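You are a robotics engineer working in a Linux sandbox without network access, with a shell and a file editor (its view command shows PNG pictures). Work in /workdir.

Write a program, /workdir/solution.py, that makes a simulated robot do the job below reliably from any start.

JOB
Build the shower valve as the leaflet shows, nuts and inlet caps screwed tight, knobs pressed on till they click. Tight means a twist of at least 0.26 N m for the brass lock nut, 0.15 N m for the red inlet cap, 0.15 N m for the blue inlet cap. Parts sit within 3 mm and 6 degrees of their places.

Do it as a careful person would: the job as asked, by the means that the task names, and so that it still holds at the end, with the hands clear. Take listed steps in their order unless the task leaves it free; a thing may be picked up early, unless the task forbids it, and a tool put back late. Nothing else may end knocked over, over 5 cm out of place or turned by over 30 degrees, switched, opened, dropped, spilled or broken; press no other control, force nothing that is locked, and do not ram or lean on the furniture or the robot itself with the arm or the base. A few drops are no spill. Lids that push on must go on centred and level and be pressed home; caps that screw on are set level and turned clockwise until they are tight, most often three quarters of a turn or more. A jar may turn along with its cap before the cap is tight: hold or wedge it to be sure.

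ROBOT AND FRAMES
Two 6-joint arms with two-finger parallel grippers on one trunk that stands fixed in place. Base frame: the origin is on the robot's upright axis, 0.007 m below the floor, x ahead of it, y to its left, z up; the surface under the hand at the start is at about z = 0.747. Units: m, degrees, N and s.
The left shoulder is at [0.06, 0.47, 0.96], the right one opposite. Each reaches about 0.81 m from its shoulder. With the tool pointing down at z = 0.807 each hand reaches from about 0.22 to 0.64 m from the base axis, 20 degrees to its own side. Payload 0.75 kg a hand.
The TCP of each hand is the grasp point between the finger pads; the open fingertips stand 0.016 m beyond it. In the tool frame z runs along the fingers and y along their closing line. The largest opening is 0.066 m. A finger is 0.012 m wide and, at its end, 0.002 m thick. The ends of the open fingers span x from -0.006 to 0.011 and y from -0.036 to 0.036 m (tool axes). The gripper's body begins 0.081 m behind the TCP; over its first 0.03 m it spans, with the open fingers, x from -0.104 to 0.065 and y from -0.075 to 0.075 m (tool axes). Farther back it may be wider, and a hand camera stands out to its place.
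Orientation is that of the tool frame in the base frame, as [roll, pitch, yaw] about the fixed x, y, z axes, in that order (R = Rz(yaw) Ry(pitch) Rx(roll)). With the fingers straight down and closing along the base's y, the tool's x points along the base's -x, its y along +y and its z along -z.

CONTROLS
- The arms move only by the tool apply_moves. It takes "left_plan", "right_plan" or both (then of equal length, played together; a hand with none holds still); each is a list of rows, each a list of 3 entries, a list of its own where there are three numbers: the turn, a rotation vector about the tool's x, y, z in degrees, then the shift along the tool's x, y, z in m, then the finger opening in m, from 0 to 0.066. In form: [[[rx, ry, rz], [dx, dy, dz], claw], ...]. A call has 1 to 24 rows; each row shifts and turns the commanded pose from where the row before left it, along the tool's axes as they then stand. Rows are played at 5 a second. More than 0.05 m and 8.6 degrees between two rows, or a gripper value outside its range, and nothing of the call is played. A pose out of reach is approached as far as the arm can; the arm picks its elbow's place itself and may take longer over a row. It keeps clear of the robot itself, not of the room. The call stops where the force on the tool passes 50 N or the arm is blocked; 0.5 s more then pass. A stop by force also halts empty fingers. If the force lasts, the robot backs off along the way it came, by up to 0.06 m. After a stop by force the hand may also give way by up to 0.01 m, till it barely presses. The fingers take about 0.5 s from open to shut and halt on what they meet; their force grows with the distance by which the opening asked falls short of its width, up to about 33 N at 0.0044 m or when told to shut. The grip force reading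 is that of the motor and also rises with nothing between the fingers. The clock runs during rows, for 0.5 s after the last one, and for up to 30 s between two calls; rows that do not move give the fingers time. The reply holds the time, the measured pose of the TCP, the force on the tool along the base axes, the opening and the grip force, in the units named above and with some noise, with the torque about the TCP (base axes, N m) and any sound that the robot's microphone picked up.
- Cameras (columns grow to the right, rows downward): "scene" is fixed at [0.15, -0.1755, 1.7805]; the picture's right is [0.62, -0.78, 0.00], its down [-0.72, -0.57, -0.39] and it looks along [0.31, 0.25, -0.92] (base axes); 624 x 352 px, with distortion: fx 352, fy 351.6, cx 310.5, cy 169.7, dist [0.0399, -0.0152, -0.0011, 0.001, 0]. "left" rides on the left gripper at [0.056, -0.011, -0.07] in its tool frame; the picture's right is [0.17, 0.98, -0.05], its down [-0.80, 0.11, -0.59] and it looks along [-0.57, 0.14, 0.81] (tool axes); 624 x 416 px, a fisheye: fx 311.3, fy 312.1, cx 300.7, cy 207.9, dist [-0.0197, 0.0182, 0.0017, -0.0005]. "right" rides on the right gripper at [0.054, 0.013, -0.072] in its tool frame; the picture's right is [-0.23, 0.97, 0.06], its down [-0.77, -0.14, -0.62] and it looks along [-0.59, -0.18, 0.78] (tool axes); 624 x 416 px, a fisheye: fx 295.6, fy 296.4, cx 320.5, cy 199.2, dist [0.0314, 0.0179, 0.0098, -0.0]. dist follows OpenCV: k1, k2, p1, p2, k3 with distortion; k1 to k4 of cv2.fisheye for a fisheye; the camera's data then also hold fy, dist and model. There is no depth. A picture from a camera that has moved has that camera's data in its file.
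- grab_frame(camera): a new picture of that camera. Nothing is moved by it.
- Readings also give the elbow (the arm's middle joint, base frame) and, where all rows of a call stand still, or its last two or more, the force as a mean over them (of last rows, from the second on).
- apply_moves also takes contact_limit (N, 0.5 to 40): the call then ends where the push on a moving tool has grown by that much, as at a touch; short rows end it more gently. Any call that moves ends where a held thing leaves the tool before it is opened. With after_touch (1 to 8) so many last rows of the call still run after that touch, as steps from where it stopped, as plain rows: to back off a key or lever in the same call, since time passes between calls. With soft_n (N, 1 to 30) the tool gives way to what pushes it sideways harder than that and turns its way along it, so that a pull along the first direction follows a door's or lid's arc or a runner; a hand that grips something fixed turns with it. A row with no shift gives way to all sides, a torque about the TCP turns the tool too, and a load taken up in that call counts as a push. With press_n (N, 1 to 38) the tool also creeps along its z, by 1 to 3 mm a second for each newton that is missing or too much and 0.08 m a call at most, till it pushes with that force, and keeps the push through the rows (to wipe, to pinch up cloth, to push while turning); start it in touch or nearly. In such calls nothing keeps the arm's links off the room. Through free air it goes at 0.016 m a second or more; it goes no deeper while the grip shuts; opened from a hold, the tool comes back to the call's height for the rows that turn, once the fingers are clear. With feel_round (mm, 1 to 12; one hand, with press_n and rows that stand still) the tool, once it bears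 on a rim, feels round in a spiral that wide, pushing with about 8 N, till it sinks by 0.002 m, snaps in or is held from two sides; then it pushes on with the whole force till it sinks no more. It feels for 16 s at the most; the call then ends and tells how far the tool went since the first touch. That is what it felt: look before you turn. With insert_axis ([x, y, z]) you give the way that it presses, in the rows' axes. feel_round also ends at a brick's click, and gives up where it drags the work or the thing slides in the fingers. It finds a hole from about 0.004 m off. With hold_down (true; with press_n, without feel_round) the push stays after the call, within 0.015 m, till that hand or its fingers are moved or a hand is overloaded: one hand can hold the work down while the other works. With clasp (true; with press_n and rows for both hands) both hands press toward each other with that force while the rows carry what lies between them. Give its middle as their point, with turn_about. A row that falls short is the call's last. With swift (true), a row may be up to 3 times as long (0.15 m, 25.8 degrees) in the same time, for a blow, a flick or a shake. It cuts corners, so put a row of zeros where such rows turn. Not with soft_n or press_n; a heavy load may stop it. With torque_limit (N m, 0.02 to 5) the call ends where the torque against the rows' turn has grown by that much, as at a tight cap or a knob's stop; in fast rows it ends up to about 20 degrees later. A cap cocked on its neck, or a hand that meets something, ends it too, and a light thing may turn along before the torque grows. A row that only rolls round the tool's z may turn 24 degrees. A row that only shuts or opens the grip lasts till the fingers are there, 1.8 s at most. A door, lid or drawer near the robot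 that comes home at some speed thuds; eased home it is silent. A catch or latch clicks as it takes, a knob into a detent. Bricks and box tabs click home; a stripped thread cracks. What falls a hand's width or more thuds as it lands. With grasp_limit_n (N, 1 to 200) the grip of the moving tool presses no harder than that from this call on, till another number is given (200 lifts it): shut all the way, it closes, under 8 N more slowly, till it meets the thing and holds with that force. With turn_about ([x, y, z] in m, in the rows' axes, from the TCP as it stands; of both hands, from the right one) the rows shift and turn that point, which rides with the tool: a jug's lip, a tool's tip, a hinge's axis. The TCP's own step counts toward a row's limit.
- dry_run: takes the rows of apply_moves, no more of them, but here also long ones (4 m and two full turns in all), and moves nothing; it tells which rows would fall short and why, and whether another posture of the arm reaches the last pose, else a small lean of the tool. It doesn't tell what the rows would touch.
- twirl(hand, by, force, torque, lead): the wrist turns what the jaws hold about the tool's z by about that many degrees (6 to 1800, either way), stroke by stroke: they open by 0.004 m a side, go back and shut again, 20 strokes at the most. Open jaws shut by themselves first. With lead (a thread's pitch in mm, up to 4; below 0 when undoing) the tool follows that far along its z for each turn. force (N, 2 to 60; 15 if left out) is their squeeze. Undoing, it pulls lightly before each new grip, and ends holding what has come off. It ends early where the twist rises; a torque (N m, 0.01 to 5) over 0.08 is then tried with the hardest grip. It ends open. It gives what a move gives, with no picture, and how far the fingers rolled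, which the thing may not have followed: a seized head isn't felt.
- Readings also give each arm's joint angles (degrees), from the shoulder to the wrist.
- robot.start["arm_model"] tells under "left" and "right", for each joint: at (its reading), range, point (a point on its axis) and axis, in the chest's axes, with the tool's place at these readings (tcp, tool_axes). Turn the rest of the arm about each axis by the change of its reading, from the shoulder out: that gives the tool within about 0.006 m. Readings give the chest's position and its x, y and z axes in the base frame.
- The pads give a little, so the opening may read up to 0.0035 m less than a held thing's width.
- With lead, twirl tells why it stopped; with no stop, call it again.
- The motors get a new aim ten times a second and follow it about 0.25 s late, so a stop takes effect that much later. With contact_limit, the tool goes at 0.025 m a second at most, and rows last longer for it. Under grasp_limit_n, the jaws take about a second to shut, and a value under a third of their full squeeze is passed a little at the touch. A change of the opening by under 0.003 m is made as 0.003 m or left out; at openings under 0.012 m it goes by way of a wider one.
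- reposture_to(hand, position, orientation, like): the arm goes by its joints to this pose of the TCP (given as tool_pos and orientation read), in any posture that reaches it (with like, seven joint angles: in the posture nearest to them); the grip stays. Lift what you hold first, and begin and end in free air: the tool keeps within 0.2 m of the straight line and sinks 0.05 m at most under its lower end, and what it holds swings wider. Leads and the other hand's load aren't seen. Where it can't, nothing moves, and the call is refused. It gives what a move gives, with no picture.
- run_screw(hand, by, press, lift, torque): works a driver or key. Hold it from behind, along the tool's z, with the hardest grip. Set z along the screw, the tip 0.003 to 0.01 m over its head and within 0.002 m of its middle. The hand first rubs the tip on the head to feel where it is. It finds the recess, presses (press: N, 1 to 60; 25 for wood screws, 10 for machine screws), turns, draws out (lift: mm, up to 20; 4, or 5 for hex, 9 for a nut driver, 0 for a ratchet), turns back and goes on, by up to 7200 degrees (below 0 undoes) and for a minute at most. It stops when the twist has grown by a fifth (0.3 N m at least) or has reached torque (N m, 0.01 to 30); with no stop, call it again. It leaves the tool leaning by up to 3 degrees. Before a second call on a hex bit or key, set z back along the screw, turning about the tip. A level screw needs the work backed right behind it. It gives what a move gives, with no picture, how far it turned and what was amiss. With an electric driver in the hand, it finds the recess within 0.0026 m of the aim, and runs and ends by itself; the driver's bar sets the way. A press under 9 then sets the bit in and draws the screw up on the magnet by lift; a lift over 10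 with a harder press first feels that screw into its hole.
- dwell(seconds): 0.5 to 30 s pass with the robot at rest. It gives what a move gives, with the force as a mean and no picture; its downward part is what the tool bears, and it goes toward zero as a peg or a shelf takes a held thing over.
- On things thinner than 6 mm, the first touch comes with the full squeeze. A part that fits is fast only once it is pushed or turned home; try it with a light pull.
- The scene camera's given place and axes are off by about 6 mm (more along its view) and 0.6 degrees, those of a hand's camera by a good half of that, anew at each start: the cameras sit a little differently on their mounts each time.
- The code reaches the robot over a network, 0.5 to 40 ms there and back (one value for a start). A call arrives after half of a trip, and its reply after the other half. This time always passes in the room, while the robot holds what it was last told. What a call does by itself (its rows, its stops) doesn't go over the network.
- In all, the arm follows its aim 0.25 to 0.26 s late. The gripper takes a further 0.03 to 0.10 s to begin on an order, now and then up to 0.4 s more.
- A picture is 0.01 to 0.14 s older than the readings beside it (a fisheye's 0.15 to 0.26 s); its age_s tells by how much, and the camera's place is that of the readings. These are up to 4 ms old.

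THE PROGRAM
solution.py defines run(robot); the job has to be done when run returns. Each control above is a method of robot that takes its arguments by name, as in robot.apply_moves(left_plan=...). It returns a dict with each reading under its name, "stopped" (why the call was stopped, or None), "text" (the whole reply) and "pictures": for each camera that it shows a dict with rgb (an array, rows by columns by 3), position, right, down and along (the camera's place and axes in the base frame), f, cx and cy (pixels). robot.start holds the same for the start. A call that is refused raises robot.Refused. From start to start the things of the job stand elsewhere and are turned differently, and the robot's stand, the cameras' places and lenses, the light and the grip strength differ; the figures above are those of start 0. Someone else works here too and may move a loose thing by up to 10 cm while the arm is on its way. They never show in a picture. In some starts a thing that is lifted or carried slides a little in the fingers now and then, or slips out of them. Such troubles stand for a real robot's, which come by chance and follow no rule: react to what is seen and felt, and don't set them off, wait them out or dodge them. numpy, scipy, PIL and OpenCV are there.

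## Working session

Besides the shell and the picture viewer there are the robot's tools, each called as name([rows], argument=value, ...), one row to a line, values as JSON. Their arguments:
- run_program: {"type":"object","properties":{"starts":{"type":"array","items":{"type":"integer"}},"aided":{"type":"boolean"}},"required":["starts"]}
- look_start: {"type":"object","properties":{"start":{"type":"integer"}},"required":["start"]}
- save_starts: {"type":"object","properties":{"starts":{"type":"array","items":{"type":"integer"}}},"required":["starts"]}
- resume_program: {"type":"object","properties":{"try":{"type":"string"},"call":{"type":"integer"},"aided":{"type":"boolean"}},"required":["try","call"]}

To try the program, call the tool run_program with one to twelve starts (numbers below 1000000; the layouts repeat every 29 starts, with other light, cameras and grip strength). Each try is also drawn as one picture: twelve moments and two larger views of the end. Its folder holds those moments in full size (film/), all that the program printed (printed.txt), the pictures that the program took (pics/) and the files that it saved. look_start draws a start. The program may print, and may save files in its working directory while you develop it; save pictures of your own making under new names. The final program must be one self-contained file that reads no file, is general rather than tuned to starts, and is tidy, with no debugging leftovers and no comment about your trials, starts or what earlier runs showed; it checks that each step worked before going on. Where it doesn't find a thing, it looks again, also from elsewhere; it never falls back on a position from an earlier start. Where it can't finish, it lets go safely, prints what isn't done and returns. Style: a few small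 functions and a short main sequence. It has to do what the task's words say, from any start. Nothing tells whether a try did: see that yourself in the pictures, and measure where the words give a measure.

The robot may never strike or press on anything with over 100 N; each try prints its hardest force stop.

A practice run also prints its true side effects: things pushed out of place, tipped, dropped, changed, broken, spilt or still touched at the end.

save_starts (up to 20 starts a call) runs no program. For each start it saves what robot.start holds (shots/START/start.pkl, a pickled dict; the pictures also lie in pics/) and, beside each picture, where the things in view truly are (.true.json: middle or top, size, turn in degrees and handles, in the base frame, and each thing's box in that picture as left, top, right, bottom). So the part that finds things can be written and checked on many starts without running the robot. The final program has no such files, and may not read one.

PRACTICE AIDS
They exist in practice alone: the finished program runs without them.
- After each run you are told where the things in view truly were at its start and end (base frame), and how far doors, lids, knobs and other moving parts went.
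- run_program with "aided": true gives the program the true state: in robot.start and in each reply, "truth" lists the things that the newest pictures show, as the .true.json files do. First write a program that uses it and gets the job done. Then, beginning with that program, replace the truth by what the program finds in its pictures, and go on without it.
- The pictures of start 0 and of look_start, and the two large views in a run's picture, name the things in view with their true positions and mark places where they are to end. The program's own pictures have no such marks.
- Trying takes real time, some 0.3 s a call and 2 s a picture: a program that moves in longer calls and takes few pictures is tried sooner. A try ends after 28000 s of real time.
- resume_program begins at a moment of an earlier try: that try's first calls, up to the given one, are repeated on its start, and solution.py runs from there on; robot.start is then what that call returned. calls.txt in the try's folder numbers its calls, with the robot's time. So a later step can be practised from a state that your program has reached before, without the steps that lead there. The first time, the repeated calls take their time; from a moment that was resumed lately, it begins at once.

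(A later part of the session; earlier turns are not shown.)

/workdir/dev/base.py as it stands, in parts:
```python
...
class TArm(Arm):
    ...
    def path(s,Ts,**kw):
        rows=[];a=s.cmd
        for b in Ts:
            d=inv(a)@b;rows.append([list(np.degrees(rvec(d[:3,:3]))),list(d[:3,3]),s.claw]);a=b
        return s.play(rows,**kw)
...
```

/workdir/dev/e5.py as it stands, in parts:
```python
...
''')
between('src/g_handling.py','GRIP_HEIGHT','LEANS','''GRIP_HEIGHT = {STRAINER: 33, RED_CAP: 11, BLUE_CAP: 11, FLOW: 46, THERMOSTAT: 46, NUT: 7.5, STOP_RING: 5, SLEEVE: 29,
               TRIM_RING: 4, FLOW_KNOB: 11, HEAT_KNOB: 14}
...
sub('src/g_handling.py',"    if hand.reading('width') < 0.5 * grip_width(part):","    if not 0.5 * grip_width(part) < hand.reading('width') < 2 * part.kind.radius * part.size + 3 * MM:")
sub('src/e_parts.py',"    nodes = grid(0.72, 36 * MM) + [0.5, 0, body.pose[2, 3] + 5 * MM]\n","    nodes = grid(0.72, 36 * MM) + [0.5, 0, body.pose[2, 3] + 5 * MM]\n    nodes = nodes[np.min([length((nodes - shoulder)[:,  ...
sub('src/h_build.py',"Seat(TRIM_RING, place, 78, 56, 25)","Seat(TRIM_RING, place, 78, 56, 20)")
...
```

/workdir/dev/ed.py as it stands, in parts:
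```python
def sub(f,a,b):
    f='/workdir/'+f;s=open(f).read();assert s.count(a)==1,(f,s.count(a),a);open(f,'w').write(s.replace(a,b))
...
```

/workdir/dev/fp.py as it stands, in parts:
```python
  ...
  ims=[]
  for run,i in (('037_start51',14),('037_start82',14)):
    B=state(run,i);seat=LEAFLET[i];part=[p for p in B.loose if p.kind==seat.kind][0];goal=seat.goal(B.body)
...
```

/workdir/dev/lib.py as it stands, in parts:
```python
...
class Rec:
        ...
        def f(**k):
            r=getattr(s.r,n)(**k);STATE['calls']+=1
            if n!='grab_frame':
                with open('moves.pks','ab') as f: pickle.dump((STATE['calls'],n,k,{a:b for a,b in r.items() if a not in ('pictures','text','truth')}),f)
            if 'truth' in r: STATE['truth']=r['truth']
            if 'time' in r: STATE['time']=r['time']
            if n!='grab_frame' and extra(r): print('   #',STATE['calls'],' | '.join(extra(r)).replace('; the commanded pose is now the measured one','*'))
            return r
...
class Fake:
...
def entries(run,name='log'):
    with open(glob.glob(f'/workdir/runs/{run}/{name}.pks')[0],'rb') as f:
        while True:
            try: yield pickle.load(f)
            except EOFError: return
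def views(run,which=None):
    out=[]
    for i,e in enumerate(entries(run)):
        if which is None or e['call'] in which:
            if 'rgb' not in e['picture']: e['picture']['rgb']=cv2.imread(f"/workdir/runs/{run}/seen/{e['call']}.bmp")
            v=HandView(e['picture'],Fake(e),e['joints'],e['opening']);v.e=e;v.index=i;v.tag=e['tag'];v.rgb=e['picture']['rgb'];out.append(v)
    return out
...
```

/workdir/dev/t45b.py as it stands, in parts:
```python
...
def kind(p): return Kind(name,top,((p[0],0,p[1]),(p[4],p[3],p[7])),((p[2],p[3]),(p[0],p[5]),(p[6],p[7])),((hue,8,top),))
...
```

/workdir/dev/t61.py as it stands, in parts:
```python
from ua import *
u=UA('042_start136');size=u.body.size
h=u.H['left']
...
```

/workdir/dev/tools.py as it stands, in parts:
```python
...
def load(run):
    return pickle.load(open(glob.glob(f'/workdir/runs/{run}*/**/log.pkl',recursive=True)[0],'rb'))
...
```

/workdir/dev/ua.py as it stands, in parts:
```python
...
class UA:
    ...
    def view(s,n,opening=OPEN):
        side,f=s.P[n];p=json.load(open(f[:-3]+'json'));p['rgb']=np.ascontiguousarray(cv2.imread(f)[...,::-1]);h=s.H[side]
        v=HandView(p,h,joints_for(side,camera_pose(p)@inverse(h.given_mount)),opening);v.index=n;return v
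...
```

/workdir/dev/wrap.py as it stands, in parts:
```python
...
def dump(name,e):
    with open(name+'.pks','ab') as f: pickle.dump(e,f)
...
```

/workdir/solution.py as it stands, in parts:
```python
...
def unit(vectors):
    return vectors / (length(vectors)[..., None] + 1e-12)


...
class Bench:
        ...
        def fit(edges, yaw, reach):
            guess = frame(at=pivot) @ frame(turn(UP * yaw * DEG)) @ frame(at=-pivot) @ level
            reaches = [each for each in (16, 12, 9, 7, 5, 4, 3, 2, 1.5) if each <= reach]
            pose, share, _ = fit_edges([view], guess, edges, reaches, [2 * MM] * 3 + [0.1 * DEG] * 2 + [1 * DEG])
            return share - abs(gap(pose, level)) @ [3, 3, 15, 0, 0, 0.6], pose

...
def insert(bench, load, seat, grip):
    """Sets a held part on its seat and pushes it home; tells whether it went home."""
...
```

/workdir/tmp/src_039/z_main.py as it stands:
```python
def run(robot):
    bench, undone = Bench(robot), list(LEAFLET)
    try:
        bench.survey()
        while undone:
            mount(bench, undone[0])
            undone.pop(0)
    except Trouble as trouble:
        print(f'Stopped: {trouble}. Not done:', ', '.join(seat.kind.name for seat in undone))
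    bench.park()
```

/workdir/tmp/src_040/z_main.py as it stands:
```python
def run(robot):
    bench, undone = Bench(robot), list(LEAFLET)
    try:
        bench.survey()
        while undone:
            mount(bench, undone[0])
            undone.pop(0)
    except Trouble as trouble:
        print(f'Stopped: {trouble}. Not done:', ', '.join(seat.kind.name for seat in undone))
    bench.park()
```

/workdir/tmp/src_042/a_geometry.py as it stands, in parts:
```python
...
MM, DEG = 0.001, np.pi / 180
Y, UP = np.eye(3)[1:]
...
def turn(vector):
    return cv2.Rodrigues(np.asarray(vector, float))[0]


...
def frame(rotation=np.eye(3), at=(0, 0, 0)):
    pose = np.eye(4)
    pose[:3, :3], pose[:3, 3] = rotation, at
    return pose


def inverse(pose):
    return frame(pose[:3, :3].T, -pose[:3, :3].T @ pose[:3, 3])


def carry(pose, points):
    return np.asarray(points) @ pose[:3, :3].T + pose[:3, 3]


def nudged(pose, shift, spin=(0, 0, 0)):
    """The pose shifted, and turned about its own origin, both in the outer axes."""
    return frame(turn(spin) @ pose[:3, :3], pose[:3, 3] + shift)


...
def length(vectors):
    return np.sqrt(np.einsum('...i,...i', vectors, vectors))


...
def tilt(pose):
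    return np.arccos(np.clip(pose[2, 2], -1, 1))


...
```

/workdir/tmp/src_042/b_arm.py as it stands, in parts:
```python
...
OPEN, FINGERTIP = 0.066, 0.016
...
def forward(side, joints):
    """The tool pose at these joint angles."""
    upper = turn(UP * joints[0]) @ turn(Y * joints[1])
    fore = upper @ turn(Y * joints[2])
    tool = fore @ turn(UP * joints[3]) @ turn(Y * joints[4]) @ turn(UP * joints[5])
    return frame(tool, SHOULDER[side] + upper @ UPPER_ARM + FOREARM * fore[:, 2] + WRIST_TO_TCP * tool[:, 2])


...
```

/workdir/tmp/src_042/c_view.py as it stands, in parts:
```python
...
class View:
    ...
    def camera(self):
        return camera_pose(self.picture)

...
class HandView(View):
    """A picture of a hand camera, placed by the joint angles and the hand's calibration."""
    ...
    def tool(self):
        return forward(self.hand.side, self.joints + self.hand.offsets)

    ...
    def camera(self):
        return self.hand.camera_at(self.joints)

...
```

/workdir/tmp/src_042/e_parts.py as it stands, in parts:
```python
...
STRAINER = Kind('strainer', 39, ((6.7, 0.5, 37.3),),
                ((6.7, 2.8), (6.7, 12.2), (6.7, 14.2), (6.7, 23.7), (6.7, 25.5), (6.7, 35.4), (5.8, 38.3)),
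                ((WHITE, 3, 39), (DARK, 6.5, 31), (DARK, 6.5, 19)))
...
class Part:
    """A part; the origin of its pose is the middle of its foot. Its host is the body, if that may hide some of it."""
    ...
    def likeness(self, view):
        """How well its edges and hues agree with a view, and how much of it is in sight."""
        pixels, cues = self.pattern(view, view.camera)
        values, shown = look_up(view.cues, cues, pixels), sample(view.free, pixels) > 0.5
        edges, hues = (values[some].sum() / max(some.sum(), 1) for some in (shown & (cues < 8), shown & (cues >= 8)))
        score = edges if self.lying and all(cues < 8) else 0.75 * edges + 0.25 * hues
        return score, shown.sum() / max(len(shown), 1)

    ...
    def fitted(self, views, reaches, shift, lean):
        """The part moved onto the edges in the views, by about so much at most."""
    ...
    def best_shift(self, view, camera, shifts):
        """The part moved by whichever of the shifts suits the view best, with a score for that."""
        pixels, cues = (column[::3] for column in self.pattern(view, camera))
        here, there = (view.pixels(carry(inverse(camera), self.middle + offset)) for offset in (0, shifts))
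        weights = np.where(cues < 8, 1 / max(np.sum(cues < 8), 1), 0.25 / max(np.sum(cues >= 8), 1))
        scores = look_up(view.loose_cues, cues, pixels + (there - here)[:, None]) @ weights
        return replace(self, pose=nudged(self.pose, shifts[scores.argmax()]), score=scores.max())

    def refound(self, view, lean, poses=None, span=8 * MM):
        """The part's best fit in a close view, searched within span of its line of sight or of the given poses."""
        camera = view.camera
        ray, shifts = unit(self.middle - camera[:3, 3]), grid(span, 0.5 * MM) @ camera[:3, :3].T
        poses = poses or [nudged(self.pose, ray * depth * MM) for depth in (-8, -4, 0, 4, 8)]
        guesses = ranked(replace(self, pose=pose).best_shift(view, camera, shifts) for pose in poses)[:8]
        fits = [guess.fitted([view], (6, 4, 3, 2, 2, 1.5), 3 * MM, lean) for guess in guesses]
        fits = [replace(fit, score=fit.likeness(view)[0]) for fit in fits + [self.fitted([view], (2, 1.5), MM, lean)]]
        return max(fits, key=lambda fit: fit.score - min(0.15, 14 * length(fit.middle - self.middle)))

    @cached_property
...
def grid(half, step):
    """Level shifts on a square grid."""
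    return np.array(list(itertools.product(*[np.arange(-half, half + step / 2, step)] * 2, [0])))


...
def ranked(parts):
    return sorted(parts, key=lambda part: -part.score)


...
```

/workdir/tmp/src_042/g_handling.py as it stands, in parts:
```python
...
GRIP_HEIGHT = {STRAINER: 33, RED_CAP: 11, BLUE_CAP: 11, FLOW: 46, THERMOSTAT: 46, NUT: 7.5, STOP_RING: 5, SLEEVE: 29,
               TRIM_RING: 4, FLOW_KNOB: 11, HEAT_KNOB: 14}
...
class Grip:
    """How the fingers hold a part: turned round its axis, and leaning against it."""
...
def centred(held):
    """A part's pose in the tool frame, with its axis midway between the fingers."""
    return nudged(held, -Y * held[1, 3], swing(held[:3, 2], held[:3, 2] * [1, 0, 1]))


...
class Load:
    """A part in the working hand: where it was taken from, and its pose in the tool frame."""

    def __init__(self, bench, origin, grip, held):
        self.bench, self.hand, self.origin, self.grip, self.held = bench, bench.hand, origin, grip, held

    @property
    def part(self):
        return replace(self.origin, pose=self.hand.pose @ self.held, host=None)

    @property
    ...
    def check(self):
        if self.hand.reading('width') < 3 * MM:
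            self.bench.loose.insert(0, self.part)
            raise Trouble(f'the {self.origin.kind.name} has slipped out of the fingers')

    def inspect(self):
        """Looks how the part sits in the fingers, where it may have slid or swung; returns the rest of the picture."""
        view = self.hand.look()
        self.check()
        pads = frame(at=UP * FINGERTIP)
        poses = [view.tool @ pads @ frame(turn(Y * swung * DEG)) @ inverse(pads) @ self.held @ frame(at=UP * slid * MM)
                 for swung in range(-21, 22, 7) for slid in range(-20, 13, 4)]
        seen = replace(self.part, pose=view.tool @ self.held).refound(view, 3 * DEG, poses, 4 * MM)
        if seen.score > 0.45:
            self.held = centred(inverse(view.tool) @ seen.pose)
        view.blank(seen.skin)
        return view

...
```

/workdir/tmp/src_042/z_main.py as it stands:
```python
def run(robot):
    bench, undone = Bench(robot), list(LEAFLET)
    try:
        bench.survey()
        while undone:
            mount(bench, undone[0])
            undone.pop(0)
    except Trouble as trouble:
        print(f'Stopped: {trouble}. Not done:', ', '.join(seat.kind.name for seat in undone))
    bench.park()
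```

```bash
cd /workdir/dev && sed -n 20,200p lib.py; cat full.py; ls ../runs | awk -F_ '{print $1}' | uniq -c | tail -12
```

```text
            return r
        return f
_look=Hand.look
def look(self,tag=None):
    v=_look(self);v.index=len(LOG)
    e=dict(picture=v.picture,side=self.side,joints=v.joints,opening=v.opening,offsets=self.offsets,mount=self.mount,given_mount=self.given_mount,tag=tag or STATE['tag'],truth=STATE.get('truth'),call=STATE['calls'],force=self.reading('wrist_force'))
    with open('log.pks','ab') as f: pickle.dump(e,f)
    LOG.append(None)
    return v
Hand.look=look
def show(h,tag=''):
    t=h.pose
    print(tag,'#%d'%STATE['calls'],np.round(t[:3,3]*1000,1),'z',np.round(t[:2,2]/DEG,1),'yaw',round(np.arctan2(-t[1,0],-t[0,0])/DEG,1),'F',h.reading('wrist_force'),'M',h.reading('moment'),'w',h.reading('width'),h.reading('grip_force'))
class Fake:
    camera_at=Hand.camera_at
    def __init__(s,e): s.side,s.offsets,s.mount,s.given_mount=e['side'],e['offsets'],e['mount'],e['given_mount']
def entries(run,name='log'):
    with open(glob.glob(f'/workdir/runs/{run}/{name}.pks')[0],'rb') as f:
        while True:
            try: yield pickle.load(f)
            except EOFError: return
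def views(run,which=None):
    out=[]
    for i,e in enumerate(entries(run)):
        if which is None or e['call'] in which:
            if 'rgb' not in e['picture']: e['picture']['rgb']=cv2.imread(f"/workdir/runs/{run}/seen/{e['call']}.bmp")
            v=HandView(e['picture'],Fake(e),e['joints'],e['opening']);v.e=e;v.index=i;v.tag=e['tag'];v.rgb=e['picture']['rgb'];out.append(v)
    return out
def start_number(): return int(os.getcwd().split('start')[-1].split('_')[0])
from tools import sheet,plot
def setup(robot):
    c=pickle.load(open(f'/workdir/tmp/cal{start_number()}.pkl','rb'));robot=Rec(robot);hands=[]
    for side,(o,m,g) in zip(('left','right'),c['hands']):
        h=Hand.__new__(Hand);h.robot,h.side,h.reply=robot,side,robot.start
        h.offsets,h.mount,h.given_mount=o,m,g;h.senses=np.zeros(6);h.aim=aim_for(side,h.joints,h.senses,0);h.claw=OPEN;h.sounds='';hands.append(h)
    return robot,Body(*c['body']),*hands
def crop(v,p,half=60):
    u=v.pixels(carry(inverse(v.camera),p)).round().astype(int)
    return cv2.getRectSubPix(np.ascontiguousarray(v.picture['rgb']),(2*half+1,2*half+1),(float(u[0]),float(u[1])))
def overlay(v,things,centre=None,half=70,s=3,gamma=0.7):
    c=inverse(v.camera)
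    if centre is None: centre=things[0].at(things[0].kind.height/2)
    u=v.pixels(carry(c,centre)).round()
    im=cv2.resize(crop(v,centre,half),None,fx=s,fy=s,interpolation=cv2.INTER_CUBIC);im=(255*(im/255)**gamma).astype(np.uint8)
    for t,col in zip(things,[(0,255,0),(0,255,255),(255,0,255)]*20):
        rel=c@t.pose;p,_=t.edges(inverse(rel)[:3,3])
        for q in (v.pixels(carry(rel,p))-u+half+0.5)*s-0.5:
            x,y=np.round(q).astype(int)
            if 0<=x<im.shape[1] and 0<=y<im.shape[0]: im[y,x]=col;im[y,x-1]=col
    return im
def triangulate(obs,x0):
    r=least_squares(lambda x:np.concatenate([v.pixels(carry(inverse(v.camera),x))-u for v,u in obs]),x0);return r.x,abs(r.fun).max()
def surveyviews(s,run='014'):
    c=pickle.load(open(f'/workdir/tmp/cal{s}.pkl','rb'));V=[v for v in views(f'{run}_start{s}') if v.tag=='survey']
    for v in V: v.hand.offsets,v.hand.mount,_=c['hands'][v.hand.side=='right']
    return Body(*c['body']),V
Body.fittings={}
X=np.eye(3)[0]
import sys
sys.path.insert(0,'/workdir/dev')
import wrap
def run(robot):
    wrap.full(robot)
      7 030
      6 031
      1 032
     12 033
     12 034
      1 035
      1 036
     12 037
      1 038
     12 039
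      4 041
      2 042
```

```bash
cd /workdir/dev && cat wrap.py | cut -c1-260 | head -70; python - <<'EOF'
from lib import *
import collections
for run in ('037_start45','034_start33','041_start290'):
    F=list(entries(run,'fits'));print(run,collections.Counter(f['who'] for f in F),F[5].keys())
    e=next(iter(entries(run)));print(e['truth'] is not None)
EOF
```

```text
"""development only: runs the real program with logging"""
import lib,traceback,functools,copy
from lib import *
U=np.array([MM,MM,MM,DEG,DEG,DEG])
exec(compile(open('/workdir/src/z_main.py').read(),'z_main','exec'),lib.__dict__)
def say(*a,end='\n'):
    with open('dev.txt','a') as f: print(*a,file=f,end=end)
def r1(x): return ','.join('%.1f'%v for v in np.atleast_1d(x))
def dump(name,e):
    with open(name+'.pks','ab') as f: pickle.dump(e,f)
def around(owner,name):
    def deco(w):
        old=getattr(owner,name)
        setattr(owner,name,lambda *a,**k:w(old,*a,**k))
    return deco
def call(s,n):
    if n.startswith('__'): raise AttributeError(n)
    if n=='Refused': return s.r.Refused
    def f(**k):
        r=getattr(s.r,n)(**k);STATE['calls']+=1
        if n!='grab_frame': dump('moves',(STATE['calls'],n,k,{a:b for a,b in r.items() if a not in ('pictures','text','truth')}))
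        if 'truth' in r: STATE['truth']=r['truth']
        if 'time' in r: STATE['time']=r['time']
        if n!='grab_frame' and (r.get('stopped') or r.get('heard')): say('   !#%d'%STATE['calls'],r.get('stopped') or '',r.get('heard') or '')
        if 'out of reach' in r['text']: say('   !#%d short'%STATE['calls'],[r[x][:70] for x in r if 'out of reach' in x])
        return r
    return f
Rec.__getattr__=call
def look(self):
    v=lib._look(self);v.index=STATE['calls'];os.makedirs('seen',exist_ok=True);cv2.imwrite(f'seen/{v.index}.bmp',np.ascontiguousarray(v.picture['rgb']))
    dump('log',dict(picture={k:x for k,x in v.picture.items() if k!='rgb'},side=self.side,joints=v.joints,opening=v.opening,offsets=self.offsets,mount=self.mount,given_mount=self.given_mount,tag=sys._getframe(1).f_code.co_name,truth=STATE.get('truth'),call=STA
    return v
Hand.look=look
@around(Part,'refound')
def _(old,p,v,*a):
    q=old(p,v,*a);who=sys._getframe(2).f_code.co_name
    dump('fits',dict(call=v.index,who=who,guess=p,fit=q))
    say('  %s #%d'%(who[:4],v.index),r1((q.middle-p.middle)/MM),'t',r1(tilt(q.pose)/DEG),'s %.2f'%q.score,'w',r1(v.opening/MM));return q
@around(lib,'fit_edges')
def _(old,*a):
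    r=old(*a);STATE['share']=max(STATE.get('share',0),r[1]);return r
@around(Bench,'refit_body')
def _(old,B,v):
    b=B.body.pose;STATE['share']=0;ok=old(B,v);dump('bodies',dict(call=v.index,before=b,body=B.body))
    if STATE.get('watch'): say('[b%s]'%r1((gap(B.body.pose,b)/U)[[0,1,5]]) if ok else '[bFAIL]',end=' ')
    else: say('      body',r1((gap(B.body.pose,b)/U)[[0,1,2,5]]),'%.2f'%STATE['share'],'' if ok else 'FAILED')
    return ok
@around(Bench,'seek_body')
def _(old,B):
    b=B.body.pose;STATE['share']=0;ok=old(B);dump('bodies',dict(call=STATE['calls'],before=b,body=B.body))
    say('  seek #%d'%STATE['calls'],r1((gap(B.body.pose,b)/U)[[0,1,2,5]]),'%.2f'%STATE['share'],'' if ok else 'FAILED');return ok
@around(Bench,'examine')
def _(old,B,p):
    q=old(B,p);dump('fits',dict(call=STATE['calls'],who='examine',guess=p,fit=q))
    say('  exam #%d'%STATE['calls'],r1((q.middle-p.middle)/MM),'t',r1(tilt(q.pose)/DEG),'s %.2f'%q.score,'at',r1(q.middle[:2]/MM),'low',r1((q.skin[:,2].min()-B.table)/MM));return q
@around(Bench,'spot_parts')
def _(old,B,V,wanted,rests):
    r=old(B,V,wanted,rests);say('  spot #%d'%STATE['calls'],len(rests),[(p.kind.name[:6],round(float(p.score),2)) for p in r]);return r
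@around(lib,'first_leg')
def _(old,B,p,goal):
    t=time.process_time();l=old(B,p,goal);h=l.hand;d=lambda x:length((x.middle-SHOULDER[h.side])[:2])
    say('  leg',h.side,'cost %.1f'%l.cost,'lean',round(l.taking.lean/DEG),'yaws',round((l.taking.yaw-h.bearing(p.middle))/DEG),round((l.setting.yaw-h.bearing(l.goal.middle))/DEG),'dist %.2f %.2f'%(d(p),d(l.goal)),'' if l.goal is goal else 'STOP '+r1(l.goal.mid
@around(Hand,'settle')
def _(old,h,pose,*a):
    ok=old(h,pose,*a)
    if ok>1.5*MM and not a and not STATE.get('watch'): say('      unsettled #%d'%STATE['calls'],r1(gap(h.pose,pose)[:3]/MM),'Fz',h.reading('wrist_force')[2])
    return ok
@around(Hand,'move')
def _(old,h,*a,**k):
    r=old(h,*a,**k)
037_start45 Counter({'inspect': 60, 'examine': 22, 'approach': 22, 'shows': 20}) dict_keys(['call', 'who', 'guess', 'fit'])
True
034_start33 Counter({'inspect': 60, 'examine': 20, 'approach': 20, 'shows': 20}) dict_keys(['call', 'who', 'guess', 'fit'])
True
041_start290 Counter({'examine': 92, 'inspect': 60, 'approach': 28, 'shows': 10}) dict_keys(['call', 'who', 'guess', 'fit'])
True
```

```bash
cd /workdir/dev && cat > t62.py <<'EOF'
"""held-part inspection variants on logged runs"""
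from lib import *
K={k.name:k for k in GRIP_HEIGHT}
def cands(p,view,H):
    pads = frame(at=UP * FINGERTIP);me=replace(p,pose=view.tool@H)
    poses = [view.tool @ pads @ frame(turn(Y * swung * DEG)) @ inverse(pads) @ H @ frame(at=UP * slid * MM) for swung in range(-21, 22, 7) for slid in range(-20, 13, 4)]
    shifts=grid(4*MM,0.5*MM)@view.camera[:3,:3].T
    G=ranked(replace(me,pose=pose).best_shift(view,view.camera,shifts) for pose in poses)
    merit=lambda f:f.score-min(0.15,14*length(f.middle-me.middle))
    a=G[:8];b=sorted(G,key=merit,reverse=True)[:8];F={}
    for g in a+b:
        if id(g) not in F:
            f=g.fitted([view],(6,4,3,2,2,1.5),3*MM,3*DEG);F[id(g)]=replace(f,score=f.likeness(view)[0])
    n=me.fitted([view],(2,1.5),MM,3*DEG);n=replace(n,score=n.likeness(view)[0])
    w=me.fitted([view],(6,4,3,2,2,1.5),3*MM,3*DEG);w=replace(w,score=w.likeness(view)[0])
    return [max([F[id(g)] for g in s]+[n],key=merit) for s in (a,b)]
out=[]
for run in sorted(glob.glob(f'/workdir/runs/{sys.argv[1]}_*')):
    run=os.path.basename(run);F=list(entries(run,'fits'));E={e['call']:e for e in entries(run)};prev=None
    for f in F:
        if f['who']=='inspect':
            e=E[f['call']];e['picture']['rgb']=cv2.imread(f"/workdir/runs/{run}/seen/{e['call']}.bmp")
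            v=HandView(e['picture'],Fake(e),e['joints'],e['opening']);p=replace(f['guess'],kind=K[f['guess'].kind.name])
            if prev!='inspect':
                first=centred(inverse(v.tool)@p.pose);H={k:first for k in 'ABCDE'};k0=0
            memo={}
            def C(h):
                key=np.round(h,4).tobytes()
                if key not in memo: memo[key]=cands(p,v,h)
                return memo[key]
            R=dict(A=C(H['A'])[0],E=C(H['E'])[1],D=C(first)[1],C=ranked([C(first)[1],C(H['C'])[1]])[0])
            for k,s in R.items():
                if s.score>0.45: H[k]=centred(inverse(v.tool)@s.pose)
            T=[np.array(t['middle']) for t in e['truth'] or [] if 'middle' in t and p.kind.name.split()[-1] in t['name']]
            t=min(T,key=lambda t:length(t-p.middle)) if T else None
            out.append(dict(run=run,call=f['call'],k=k0,kind=p.kind.name,h=p.kind.height*p.size,first=first,H=dict(H),S={k:s.score for k,s in R.items()},truth=None if t is None else carry(inverse(v.tool),t)));k0+=1
            del e['picture']['rgb']
        prev=f['who']
    pickle.dump(out,open(f'/workdir/tmp/t62_{sys.argv[1]}.pkl','wb'))
EOF
python - <<'EOF'
from lib import *
e=list(entries('037_start45'))[60];print(e['truth'][:2])
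EOF
(timeout 560 python t62.py 037 & timeout 560 python t62.py 034; wait)
```

```text
[{'name': 'shower valve body', 'centre': [0.421, 0.108, 0.768], 'size': [0.223, 0.142, 0.057], 'yaw': -98.0, 'tilt': 0, 'foot_top_z': [0.74, 0.797]}, {'name': 'flow cartridge', 'centre': [0.542, 0.431, 0.785], 'size': [0.021, 0.021, 0.074], 'yaw': 78.0, 'tilt': 0, 'foot_top_z': [0.748, 0.823]}]
```

```bash
cd /workdir/dev && cat > t63.py <<'EOF'
from lib import *
import collections
O=[o for r in('034','037') for o in pickle.load(open(f'/workdir/tmp/t62_{r}.pkl','rb'))];print(len(O))
EE={};err=collections.defaultdict(list)
for o in O:
    if o['run'] not in EE: EE[o['run']]={e['call']:e for e in entries(o['run'])}
    e=EE[o['run']][o['call']];tool=forward(e['side'],e['joints']+e['offsets'])
    m0=carry(tool@o['first'],UP*o['h']/2)
    T=[t for t in e['truth'] or [] if o['kind'].split()[-1] in t['name'] and length(t['centre']-m0)<0.03]
    if not T: continue
    t=min(T,key=lambda t:length(t['centre']-m0));row={}
    for k,H in list(o['H'].items())+[('0',o['first'])]:
        if k=='B': continue
        P=tool@H;d=(carry(P,UP*o['h']/2)-t['centre'])/MM;row[k]=(length(d[:2]),abs(d[2]),abs(tilt(P)/DEG-t['tilt']));err[k].append(row[k])
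    R=np.array([row[k] for k in 'ACDE'])
    if (np.ptp(R,axis=0)>[1.5,3,5]).any(): print(o['run'][:3],o['run'][9:],o['call'],o['k'],o['kind'][:8],' | '.join(k+' %.1f %.1f %.0f'%row[k]+(' s%.2f'%o['S'][k] if k in o['S'] else '') for k in row))
for k,v in err.items():
    v=np.array(v);print(k,len(v),v.mean(0),(v>[3,5,6]).sum(0))
EOF
python t63.py
```

```text
1398
034 31 1784 2 trim rin A 2.6 3.1 1 s0.70 | C 0.9 2.7 2 s0.73 | D 2.6 3.1 1 s0.71 | E 2.6 3.1 1 s0.70 | 0 1.7 2.7 1
034 40 842 2 flow car A 2.6 1.7 0 s0.68 | C 3.0 0.2 8 s0.70 | D 3.0 0.2 8 s0.70 | E 2.6 1.7 0 s0.68 | 0 2.4 0.9 1
034 59 2129 1 trim rin A 12.5 1.2 9 s0.59 | C 11.2 4.8 1 s0.65 | D 11.2 4.8 1 s0.65 | E 12.5 1.2 9 s0.59 | 0 10.9 0.3 8
034 59 2133 2 trim rin A 11.6 1.9 11 s0.59 | C 10.2 5.3 4 s0.62 | D 10.2 5.3 4 s0.62 | E 11.6 1.9 11 s0.59 | 0 10.3 0.2 10
034 78 145 1 strainer A 10.7 2.3 1 s0.54 | C 10.7 2.3 1 s0.54 | D 9.8 5.6 0 s0.50 | E 10.7 2.3 1 s0.54 | 0 9.9 5.5 1
034 78 149 2 strainer A 11.0 2.0 1 s0.52 | C 11.0 2.0 1 s0.52 | D 9.9 5.6 1 s0.49 | E 11.0 2.0 1 s0.52 | 0 10.1 5.3 2
034 83 1293 1 lock nut A 3.3 1.2 1 s0.77 | C 3.3 1.2 1 s0.77 | D 3.4 1.3 23 s0.77 | E 3.3 1.2 1 s0.77 | 0 3.4 1.0 1
037 45 656 2 thermost A 6.6 0.6 1 s0.67 | C 8.1 0.2 5 s0.70 | D 8.1 0.2 5 s0.70 | E 6.6 0.6 1 s0.67 | 0 7.3 2.6 1
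037 45 1723 1 trim rin A 4.2 0.7 0 s0.66 | C 5.8 0.1 1 s0.66 | D 5.8 0.1 1 s0.66 | E 4.2 0.7 0 s0.66 | 0 5.7 0.1 1
037 48 641 2 thermost A 3.3 2.6 0 s0.59 | C 0.3 5.3 1 s0.64 | D 3.3 2.5 0 s0.59 | E 0.3 5.3 1 s0.64 | 0 3.2 2.0 0
037 48 1381 2 sleeve A 3.8 0.2 7 s0.65 | C 4.2 2.0 1 s0.66 | D 4.2 2.0 1 s0.66 | E 4.2 1.9 1 s0.66 | 0 4.5 4.1 1
037 55 191 1 strainer A 3.8 3.4 1 s0.56 | C 4.6 0.1 0 s0.55 | D 4.5 0.3 0 s0.55 | E 4.6 0.1 0 s0.55 | 0 4.3 1.2 2
037 73 684 2 thermost A 4.6 3.9 2 s0.70 | C 4.6 3.9 2 s0.70 | D 1.0 1.5 1 s0.63 | E 4.6 3.9 2 s0.70 | 0 1.0 1.5 1
037 82 1667 0 sleeve A 2.9 3.3 7 s0.57 | C 4.4 2.4 6 s0.58 | D 4.4 2.4 6 s0.58 | E 4.4 2.4 6 s0.58 | 0 3.1 1.8 1
037 82 1840 2 trim rin A 3.5 0.2 6 s0.62 | C 1.6 0.3 6 s0.63 | D 1.6 0.3 6 s0.63 | E 3.5 0.2 6 s0.62 | 0 2.9 1.7 1
037 82 1884 4 trim rin A 3.7 0.1 6 s0.72 | C 1.7 0.2 6 s0.72 | D 2.4 0.2 6 s0.70 | E 3.7 0.1 6 s0.72 | 0 3.3 1.6 1
A 1055 [4.75 2.14 0.88] [646  43  12]
C 1055 [4.74 2.14 0.88] [648  43  10]
D 1055 [4.74 2.13 0.9 ] [645  47  10]
E 1055 [4.75 2.13 0.88] [647  43  11]
0 1055 [4.74 2.1  0.8 ] [629  63   7]
```

```bash
cd /workdir/dev && cat > t64.py <<'EOF'
from ua import *
src=open('t62.py').read();exec(src[src.index('def cands'):src.index('out=[]')])
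u=UA('042_start136');size=u.body.size
p=Part(STRAINER,frame(),size);g=Grip(0,0)
held0=centred(inverse(g.tool(p))@p.pose)
V=[u.view(n,0.0115) for n in (168,172,177,182)]
for dx in (-1.5,0,1.5):
  for dz in (-3,-1.5,0,1.5):
    first=nudged(held0,np.array([dx,0,dz])*MM);H={k:first for k in 'ACDE'};txt={k:k for k in H}
    for v in V:
        C=lambda h:cands(p,v,h);c=C(first)[1]
        R=dict(A=C(H['A'])[0],E=C(H['E'])[1],D=c,C=ranked([c,C(H['C'])[1]])[0])
        for k,s in R.items():
            if s.score>0.45: H[k]=centred(inverse(v.tool)@s.pose)
            txt[k]+=' %3d/%2d'%(np.arctan2(H[k][0,2],-H[k][2,2])/DEG,100*s.score)
    print(dx,dz,' | '.join(txt.values()))
EOF
time python t64.py
```

```text
-1.5 -3 A   0/53   0/67   0/60   0/58 | C   0/57   4/70   4/62  25/63 | D   0/57   0/67   0/60   0/56 | E   0/57   4/70   4/62  25/63
-1.5 -1.5 A   0/58   0/66   0/60   0/58 | C   0/58   0/68   0/61   0/58 | D   0/58   0/67   0/61   0/58 | E   0/58   0/68   0/60   0/58
-1.5 0 A   1/46   0/67   0/60   0/58 | C  23/57   0/67   0/60   0/58 | D  23/57   0/67   0/60  11/55 | E  23/57  11/61  11/54  25/62
-1.5 1.5 A   0/44   4/70   4/61  25/63 | C  10/56  11/61   0/61   0/58 | D  10/56  11/61   0/61  11/55 | E  10/56   1/57   9/52  24/55
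0 -3 A   0/52   0/67   0/60   0/58 | C   0/57   4/70   4/60  25/63 | D   0/57   0/68   1/60   0/56 | E   0/57   4/70   4/60  25/63
0 -1.5 A  14/51   0/67   0/59   0/58 | C   0/57   4/70   0/60   0/58 | D   0/57   0/66   0/60  12/55 | E   0/57   4/70   4/60  25/62
0 0 A  14/52   1/58   0/61   0/58 | C   0/57   4/70   4/61  25/62 | D   0/57   0/66   0/60  12/55 | E   0/57   4/70   4/61  25/62
0 1.5 A  14/51   1/57   0/61   0/59 | C  10/56   0/66   1/63   0/57 | D  10/56   0/66   0/60  11/55 | E  10/56  11/61  11/54  25/62
1.5 -3 A  14/52   0/67   0/60   0/58 | C   0/57   4/69   0/60  25/64 | D   0/57  11/60   0/60  25/64 | E   0/57   4/69   4/60  25/58
1.5 -1.5 A  14/52   0/67   0/59   0/58 | C   0/57   4/70   4/61  12/55 | D   0/57   0/66   0/60  12/55 | E   0/57   4/70   4/61   4/52
1.5 0 A  14/53   2/58   0/59   0/58 | C   9/52   0/66   0/60  23/60 | D   9/52   0/66   0/60  23/60 | E   9/52  11/61  11/54  12/51
1.5 1.5 A  14/51   0/67   0/59   0/58 | C  25/58  11/62   0/60  24/64 | D  25/58  11/62   0/60  24/64 | E  25/58  11/59  12/54  25/62
real	0m35.740s
user	0m35.397s
sys	0m0.071s
```

```bash
cd /workdir/dev && sed -i 's|merit=lambda f:f.score-min(0.15,14\*length(f.middle-me.middle))|merit=lambda f:f.score-min(0.15,14*length(f.middle-me.middle))-0.4*length((f.pose-me.pose)[:3,2])|' t62.py && grep -n "merit=" t62.py && python t64.py && cp ../tmp/t62_034.pkl ../tmp/t62_034_old.pkl && cp ../tmp/t62_037.pkl ../tmp/t62_037_old.pkl && (timeout 480 python t62.py 037 & timeout 480 python t62.py 034; wait); python t63.py
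```

```text
9:    merit=lambda f:f.score-min(0.15,14*length(f.middle-me.middle))-0.4*length((f.pose-me.pose)[:3,2])
-1.5 -3 A   0/53   0/67   0/60   0/58 | C   0/57   0/67   0/60   0/58 | D   0/57   0/67   0/60   0/56 | E   0/57   0/67   0/60   0/58
-1.5 -1.5 A   0/58   0/66   0/60   0/58 | C   0/58   0/68   0/61   0/58 | D   0/58   0/67   0/61   0/58 | E   0/58   0/68   0/60   0/58
-1.5 0 A   1/46   0/67   0/60   0/58 | C   0/57   0/67   0/60   0/58 | D   0/57   0/67   0/60   0/56 | E   0/57   0/67   0/60   0/58
-1.5 1.5 A   0/44   4/70   4/61   4/52 | C   0/57   0/67   0/61   0/58 | D   0/57   0/66   0/61   0/56 | E   0/57   0/67   0/60   0/58
0 -3 A   0/52   0/67   0/60   0/58 | C   0/57   0/68   0/61   0/58 | D   0/57   0/68   0/60   0/56 | E   0/57   0/66   0/60   0/58
0 -1.5 A   0/42   0/66   0/60   0/58 | C   0/57   0/67   0/60   0/58 | D   0/57   0/67   0/60   0/55 | E   0/57   0/66   0/60   0/58
0 0 A  14/52   9/64   9/55  10/52 | C   0/57   0/66   0/60   0/58 | D   0/57   0/66   0/60   0/56 | E   0/57   0/66   0/60   0/58
0 1.5 A  14/51   9/63   9/55  10/51 | C   0/57   0/66   1/63   0/57 | D   0/57   0/66   0/60   0/56 | E   0/57   0/66   0/60   0/58
1.5 -3 A   7/52   7/47   7/42   7/50 | C   0/57   0/66   0/60   0/58 | D   0/57   2/59   0/60   0/57 | E   0/57   0/66   0/60   0/58
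1.5 -1.5 A  14/52   9/63  10/55  10/51 | C   0/57   0/66   0/60   0/58 | D   0/57   0/66   0/60   0/55 | E   0/57   0/65   0/60   0/58
1.5 0 A  14/53  11/60  11/53  12/52 | C   0/57   0/67   0/60   0/58 | D   0/57   0/67   0/60   0/55 | E   0/57   0/66   0/60   0/58
1.5 1.5 A   2/47   0/66   0/60   0/58 | C   0/57   0/66   0/61   0/58 | D   0/57   0/66   0/60   0/56 | E   0/57   0/66   0/60   0/58
1398
034 78 145 1 strainer A 10.7 2.3 1 s0.54 | C 10.7 2.3 1 s0.54 | D 9.8 5.6 0 s0.50 | E 10.7 2.3 1 s0.54 | 0 9.9 5.5 1
034 78 149 2 strainer A 11.0 2.0 1 s0.52 | C 11.0 2.0 1 s0.52 | D 9.9 5.6 1 s0.49 | E 11.0 2.0 1 s0.52 | 0 10.1 5.3 2
037 45 1723 1 trim rin A 4.2 0.7 0 s0.66 | C 5.8 0.1 1 s0.66 | D 5.8 0.1 1 s0.66 | E 4.2 0.7 0 s0.66 | 0 5.7 0.1 1
037 48 1399 3 sleeve A 3.7 6.3 1 s0.63 | C 4.2 2.2 1 s0.71 | D 4.2 2.2 1 s0.71 | E 4.1 2.2 1 s0.71 | 0 5.1 3.4 8
037 55 141 0 strainer A 3.8 0.3 0 s0.56 | C 2.7 3.6 0 s0.58 | D 2.7 3.6 0 s0.58 | E 2.7 3.6 0 s0.58 | 0 3.3 1.4 1
037 55 191 1 strainer A 3.8 3.4 1 s0.56 | C 4.6 0.1 0 s0.56 | D 4.6 0.1 0 s0.56 | E 4.6 0.1 0 s0.55 | 0 4.3 1.2 2
037 73 684 2 thermost A 4.6 3.9 2 s0.70 | C 4.6 3.9 2 s0.70 | D 1.0 1.5 1 s0.63 | E 4.6 3.9 2 s0.70 | 0 1.0 1.5 1
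037 82 1631 2 stop rin A 3.7 0.2 7 s0.78 | C 3.8 0.2 7 s0.78 | D 3.5 1.1 1 s0.74 | E 3.7 0.2 7 s0.78 | 0 3.1 1.8 2
037 82 1667 0 sleeve A 2.9 3.3 7 s0.57 | C 3.7 1.4 1 s0.55 | D 3.7 1.4 1 s0.55 | E 3.7 1.4 1 s0.55 | 0 3.1 1.8 1
037 82 1836 1 trim rin A 7.7 2.0 2 s0.63 | C 1.9 0.1 4 s0.73 | D 1.9 0.1 4 s0.73 | E 7.7 2.0 2 s0.64 | 0 2.6 2.1 1
037 82 1840 2 trim rin A 7.9 1.7 1 s0.60 | C 2.8 0.6 6 s0.63 | D 2.1 1.8 1 s0.63 | E 5.6 1.6 1 s0.64 | 0 2.9 1.7 1
037 82 1863 3 trim rin A 7.4 1.6 1 s0.64 | C 5.2 0.3 7 s0.73 | D 3.3 0.2 7 s0.72 | E 5.6 1.6 1 s0.64 | 0 2.9 1.6 1
037 82 1884 4 trim rin A 7.8 1.7 1 s0.64 | C 4.5 0.2 7 s0.72 | D 2.4 0.2 6 s0.70 | E 6.7 1.6 1 s0.64 | 0 3.3 1.6 1
037 82 1904 5 trim rin A 6.9 0.5 1 s0.65 | C 3.4 1.3 4 s0.71 | D 3.4 1.3 4 s0.71 | E 6.0 0.3 1 s0.63 | 0 3.4 0.2 1
A 1055 [4.76 2.16 0.81] [645  42   7]
C 1055 [4.75 2.15 0.81] [648  44   9]
D 1055 [4.73 2.15 0.79] [645  46   6]
E 1055 [4.76 2.15 0.81] [649  42   6]
0 1055 [4.74 2.1  0.8 ] [629  63   7]
```

```bash
cd /workdir && python - <<'EOF'
import sys; sys.path.insert(0,'dev')
from ed import sub
sub('src/e_parts.py','''        camera = view.camera
        ray, shifts = unit(self.middle - camera[:3, 3]), grid(span, 0.5 * MM) @ camera[:3, :3].T
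''','''        def merit(fit):
            shift, swung = length(fit.middle - self.middle), length((fit.pose - self.pose)[:3, 2])
            return fit.score - min(0.15, 14 * shift) - 0.4 * swung

        camera = view.camera
        ray, shifts = unit(self.middle - camera[:3, 3]), grid(span, 0.5 * MM) @ camera[:3, :3].T
''')
sub('src/e_parts.py','''        guesses = ranked(replace(self, pose=pose).best_shift(view, camera, shifts) for pose in poses)[:8]
''','''        guesses = sorted((replace(self, pose=pose).best_shift(view, camera, shifts) for pose in poses), key=merit)[-8:]
''')
sub('src/e_parts.py','''        return max(fits, key=lambda fit: fit.score - min(0.15, 14 * length(fit.middle - self.middle)))
''','''        return max(fits, key=merit)
''')
sub('src/g_handling.py','''    """A part in the working hand: where it was taken from, and its pose in the tool frame."""
''','''    """A part in the working hand: where it was taken from, and its pose in the tool frame then and now."""
''')
sub('src/g_handling.py','''        self.bench, self.hand, self.origin, self.grip, self.held = bench, bench.hand, origin, grip, held
''','''        self.bench, self.hand, self.origin, self.grip = bench, bench.hand, origin, grip
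        self.taken = self.held = held
''')
sub('src/g_handling.py','''        view = self.hand.look()
        self.check()
        pads = frame(at=UP * FINGERTIP)
        poses = [view.tool @ pads @ frame(turn(Y * swung * DEG)) @ inverse(pads) @ self.held @ frame(at=UP * slid * MM)
                 for swung in range(-21, 22, 7) for slid in range(-20, 13, 4)]
        seen = replace(self.part, pose=view.tool @ self.held).refound(view, 3 * DEG, poses, 4 * MM)
''','''        def found_near(held):
            poses = [view.tool @ pads @ frame(turn(Y * swung * DEG)) @ inverse(pads) @ held @ frame(at=UP * slid * MM)
                     for swung in range(-21, 22, 7) for slid in range(-20, 13, 4)]
            return replace(self.part, pose=view.tool @ held).refound(view, 3 * DEG, poses, 4 * MM)

        view, pads = self.hand.look(), frame(at=UP * FINGERTIP)
        self.check()
        seen = ranked(map(found_near, (self.held, self.taken)))[0]
''')
EOF
sh dev/build.sh && awk 'length>120{print FILENAME": "FNR}' solution.py; cd dev && cat > t65.py <<'EOF'
from ua import *
u=UA('042_start136');p=Part(STRAINER,frame(),u.body.size);g=Grip(0,0)
class Hd:
    def reading(s,n): return 0.0115
    def look(s): return s.v
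class B: hand=Hd()
L=Load(B,p,g,centred(inverse(g.tool(p))@p.pose))
for n in (168,172,177,182):
    B.hand.v=u.view(n,0.0115);B.hand.pose=B.hand.v.tool;L.inspect();print(n,np.arctan2(L.held[0,2],-L.held[2,2])/DEG,L.held[:3,3]*1000)
# approach and seated checks: old against new on a logged run
K={k.name:k for k in GRIP_HEIGHT};d=[]
for run in ('037_start45','037_start82','034_start33'):
    for f in entries(run,'fits'):
        if f['who'] in('approach','shows'):
            v=views(run,[f['call']])[0];q=replace(f['guess'],kind=K[f['guess'].kind.name]).refound(v,(2 if f['who']=='shows' else 1 if tilt(f['guess'].pose)<5*DEG else 3)*DEG)
            d.append((length(q.middle-f['fit'].middle)/MM,q.score-f['fit'].score))
d=np.array(d);print(len(d),np.percentile(d[:,0],[50,90,100]),np.percentile(d[:,1],[0,50,100]))
EOF
python t65.py
```

```text
1640 /workdir/solution.py
168 0.5985463199049899 [ 2.44  0.   42.79]
172 0.3941925122731849 [ 1.95  0.   43.97]
177 0.38112379970931054 [ 1.98  0.   43.92]
182 0.1253152298121427 [ 2.31  0.   43.52]
124 [0.   0.45 2.9 ] [-0.02  0.    0.04]
```

```bash
cd /workdir && cp -r src tmp/src_043 && cp solution.py tmp/solution_043.py && df -h . | tail -1
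```

```text
/dev/vda        252G   19G   64G  23% /
```

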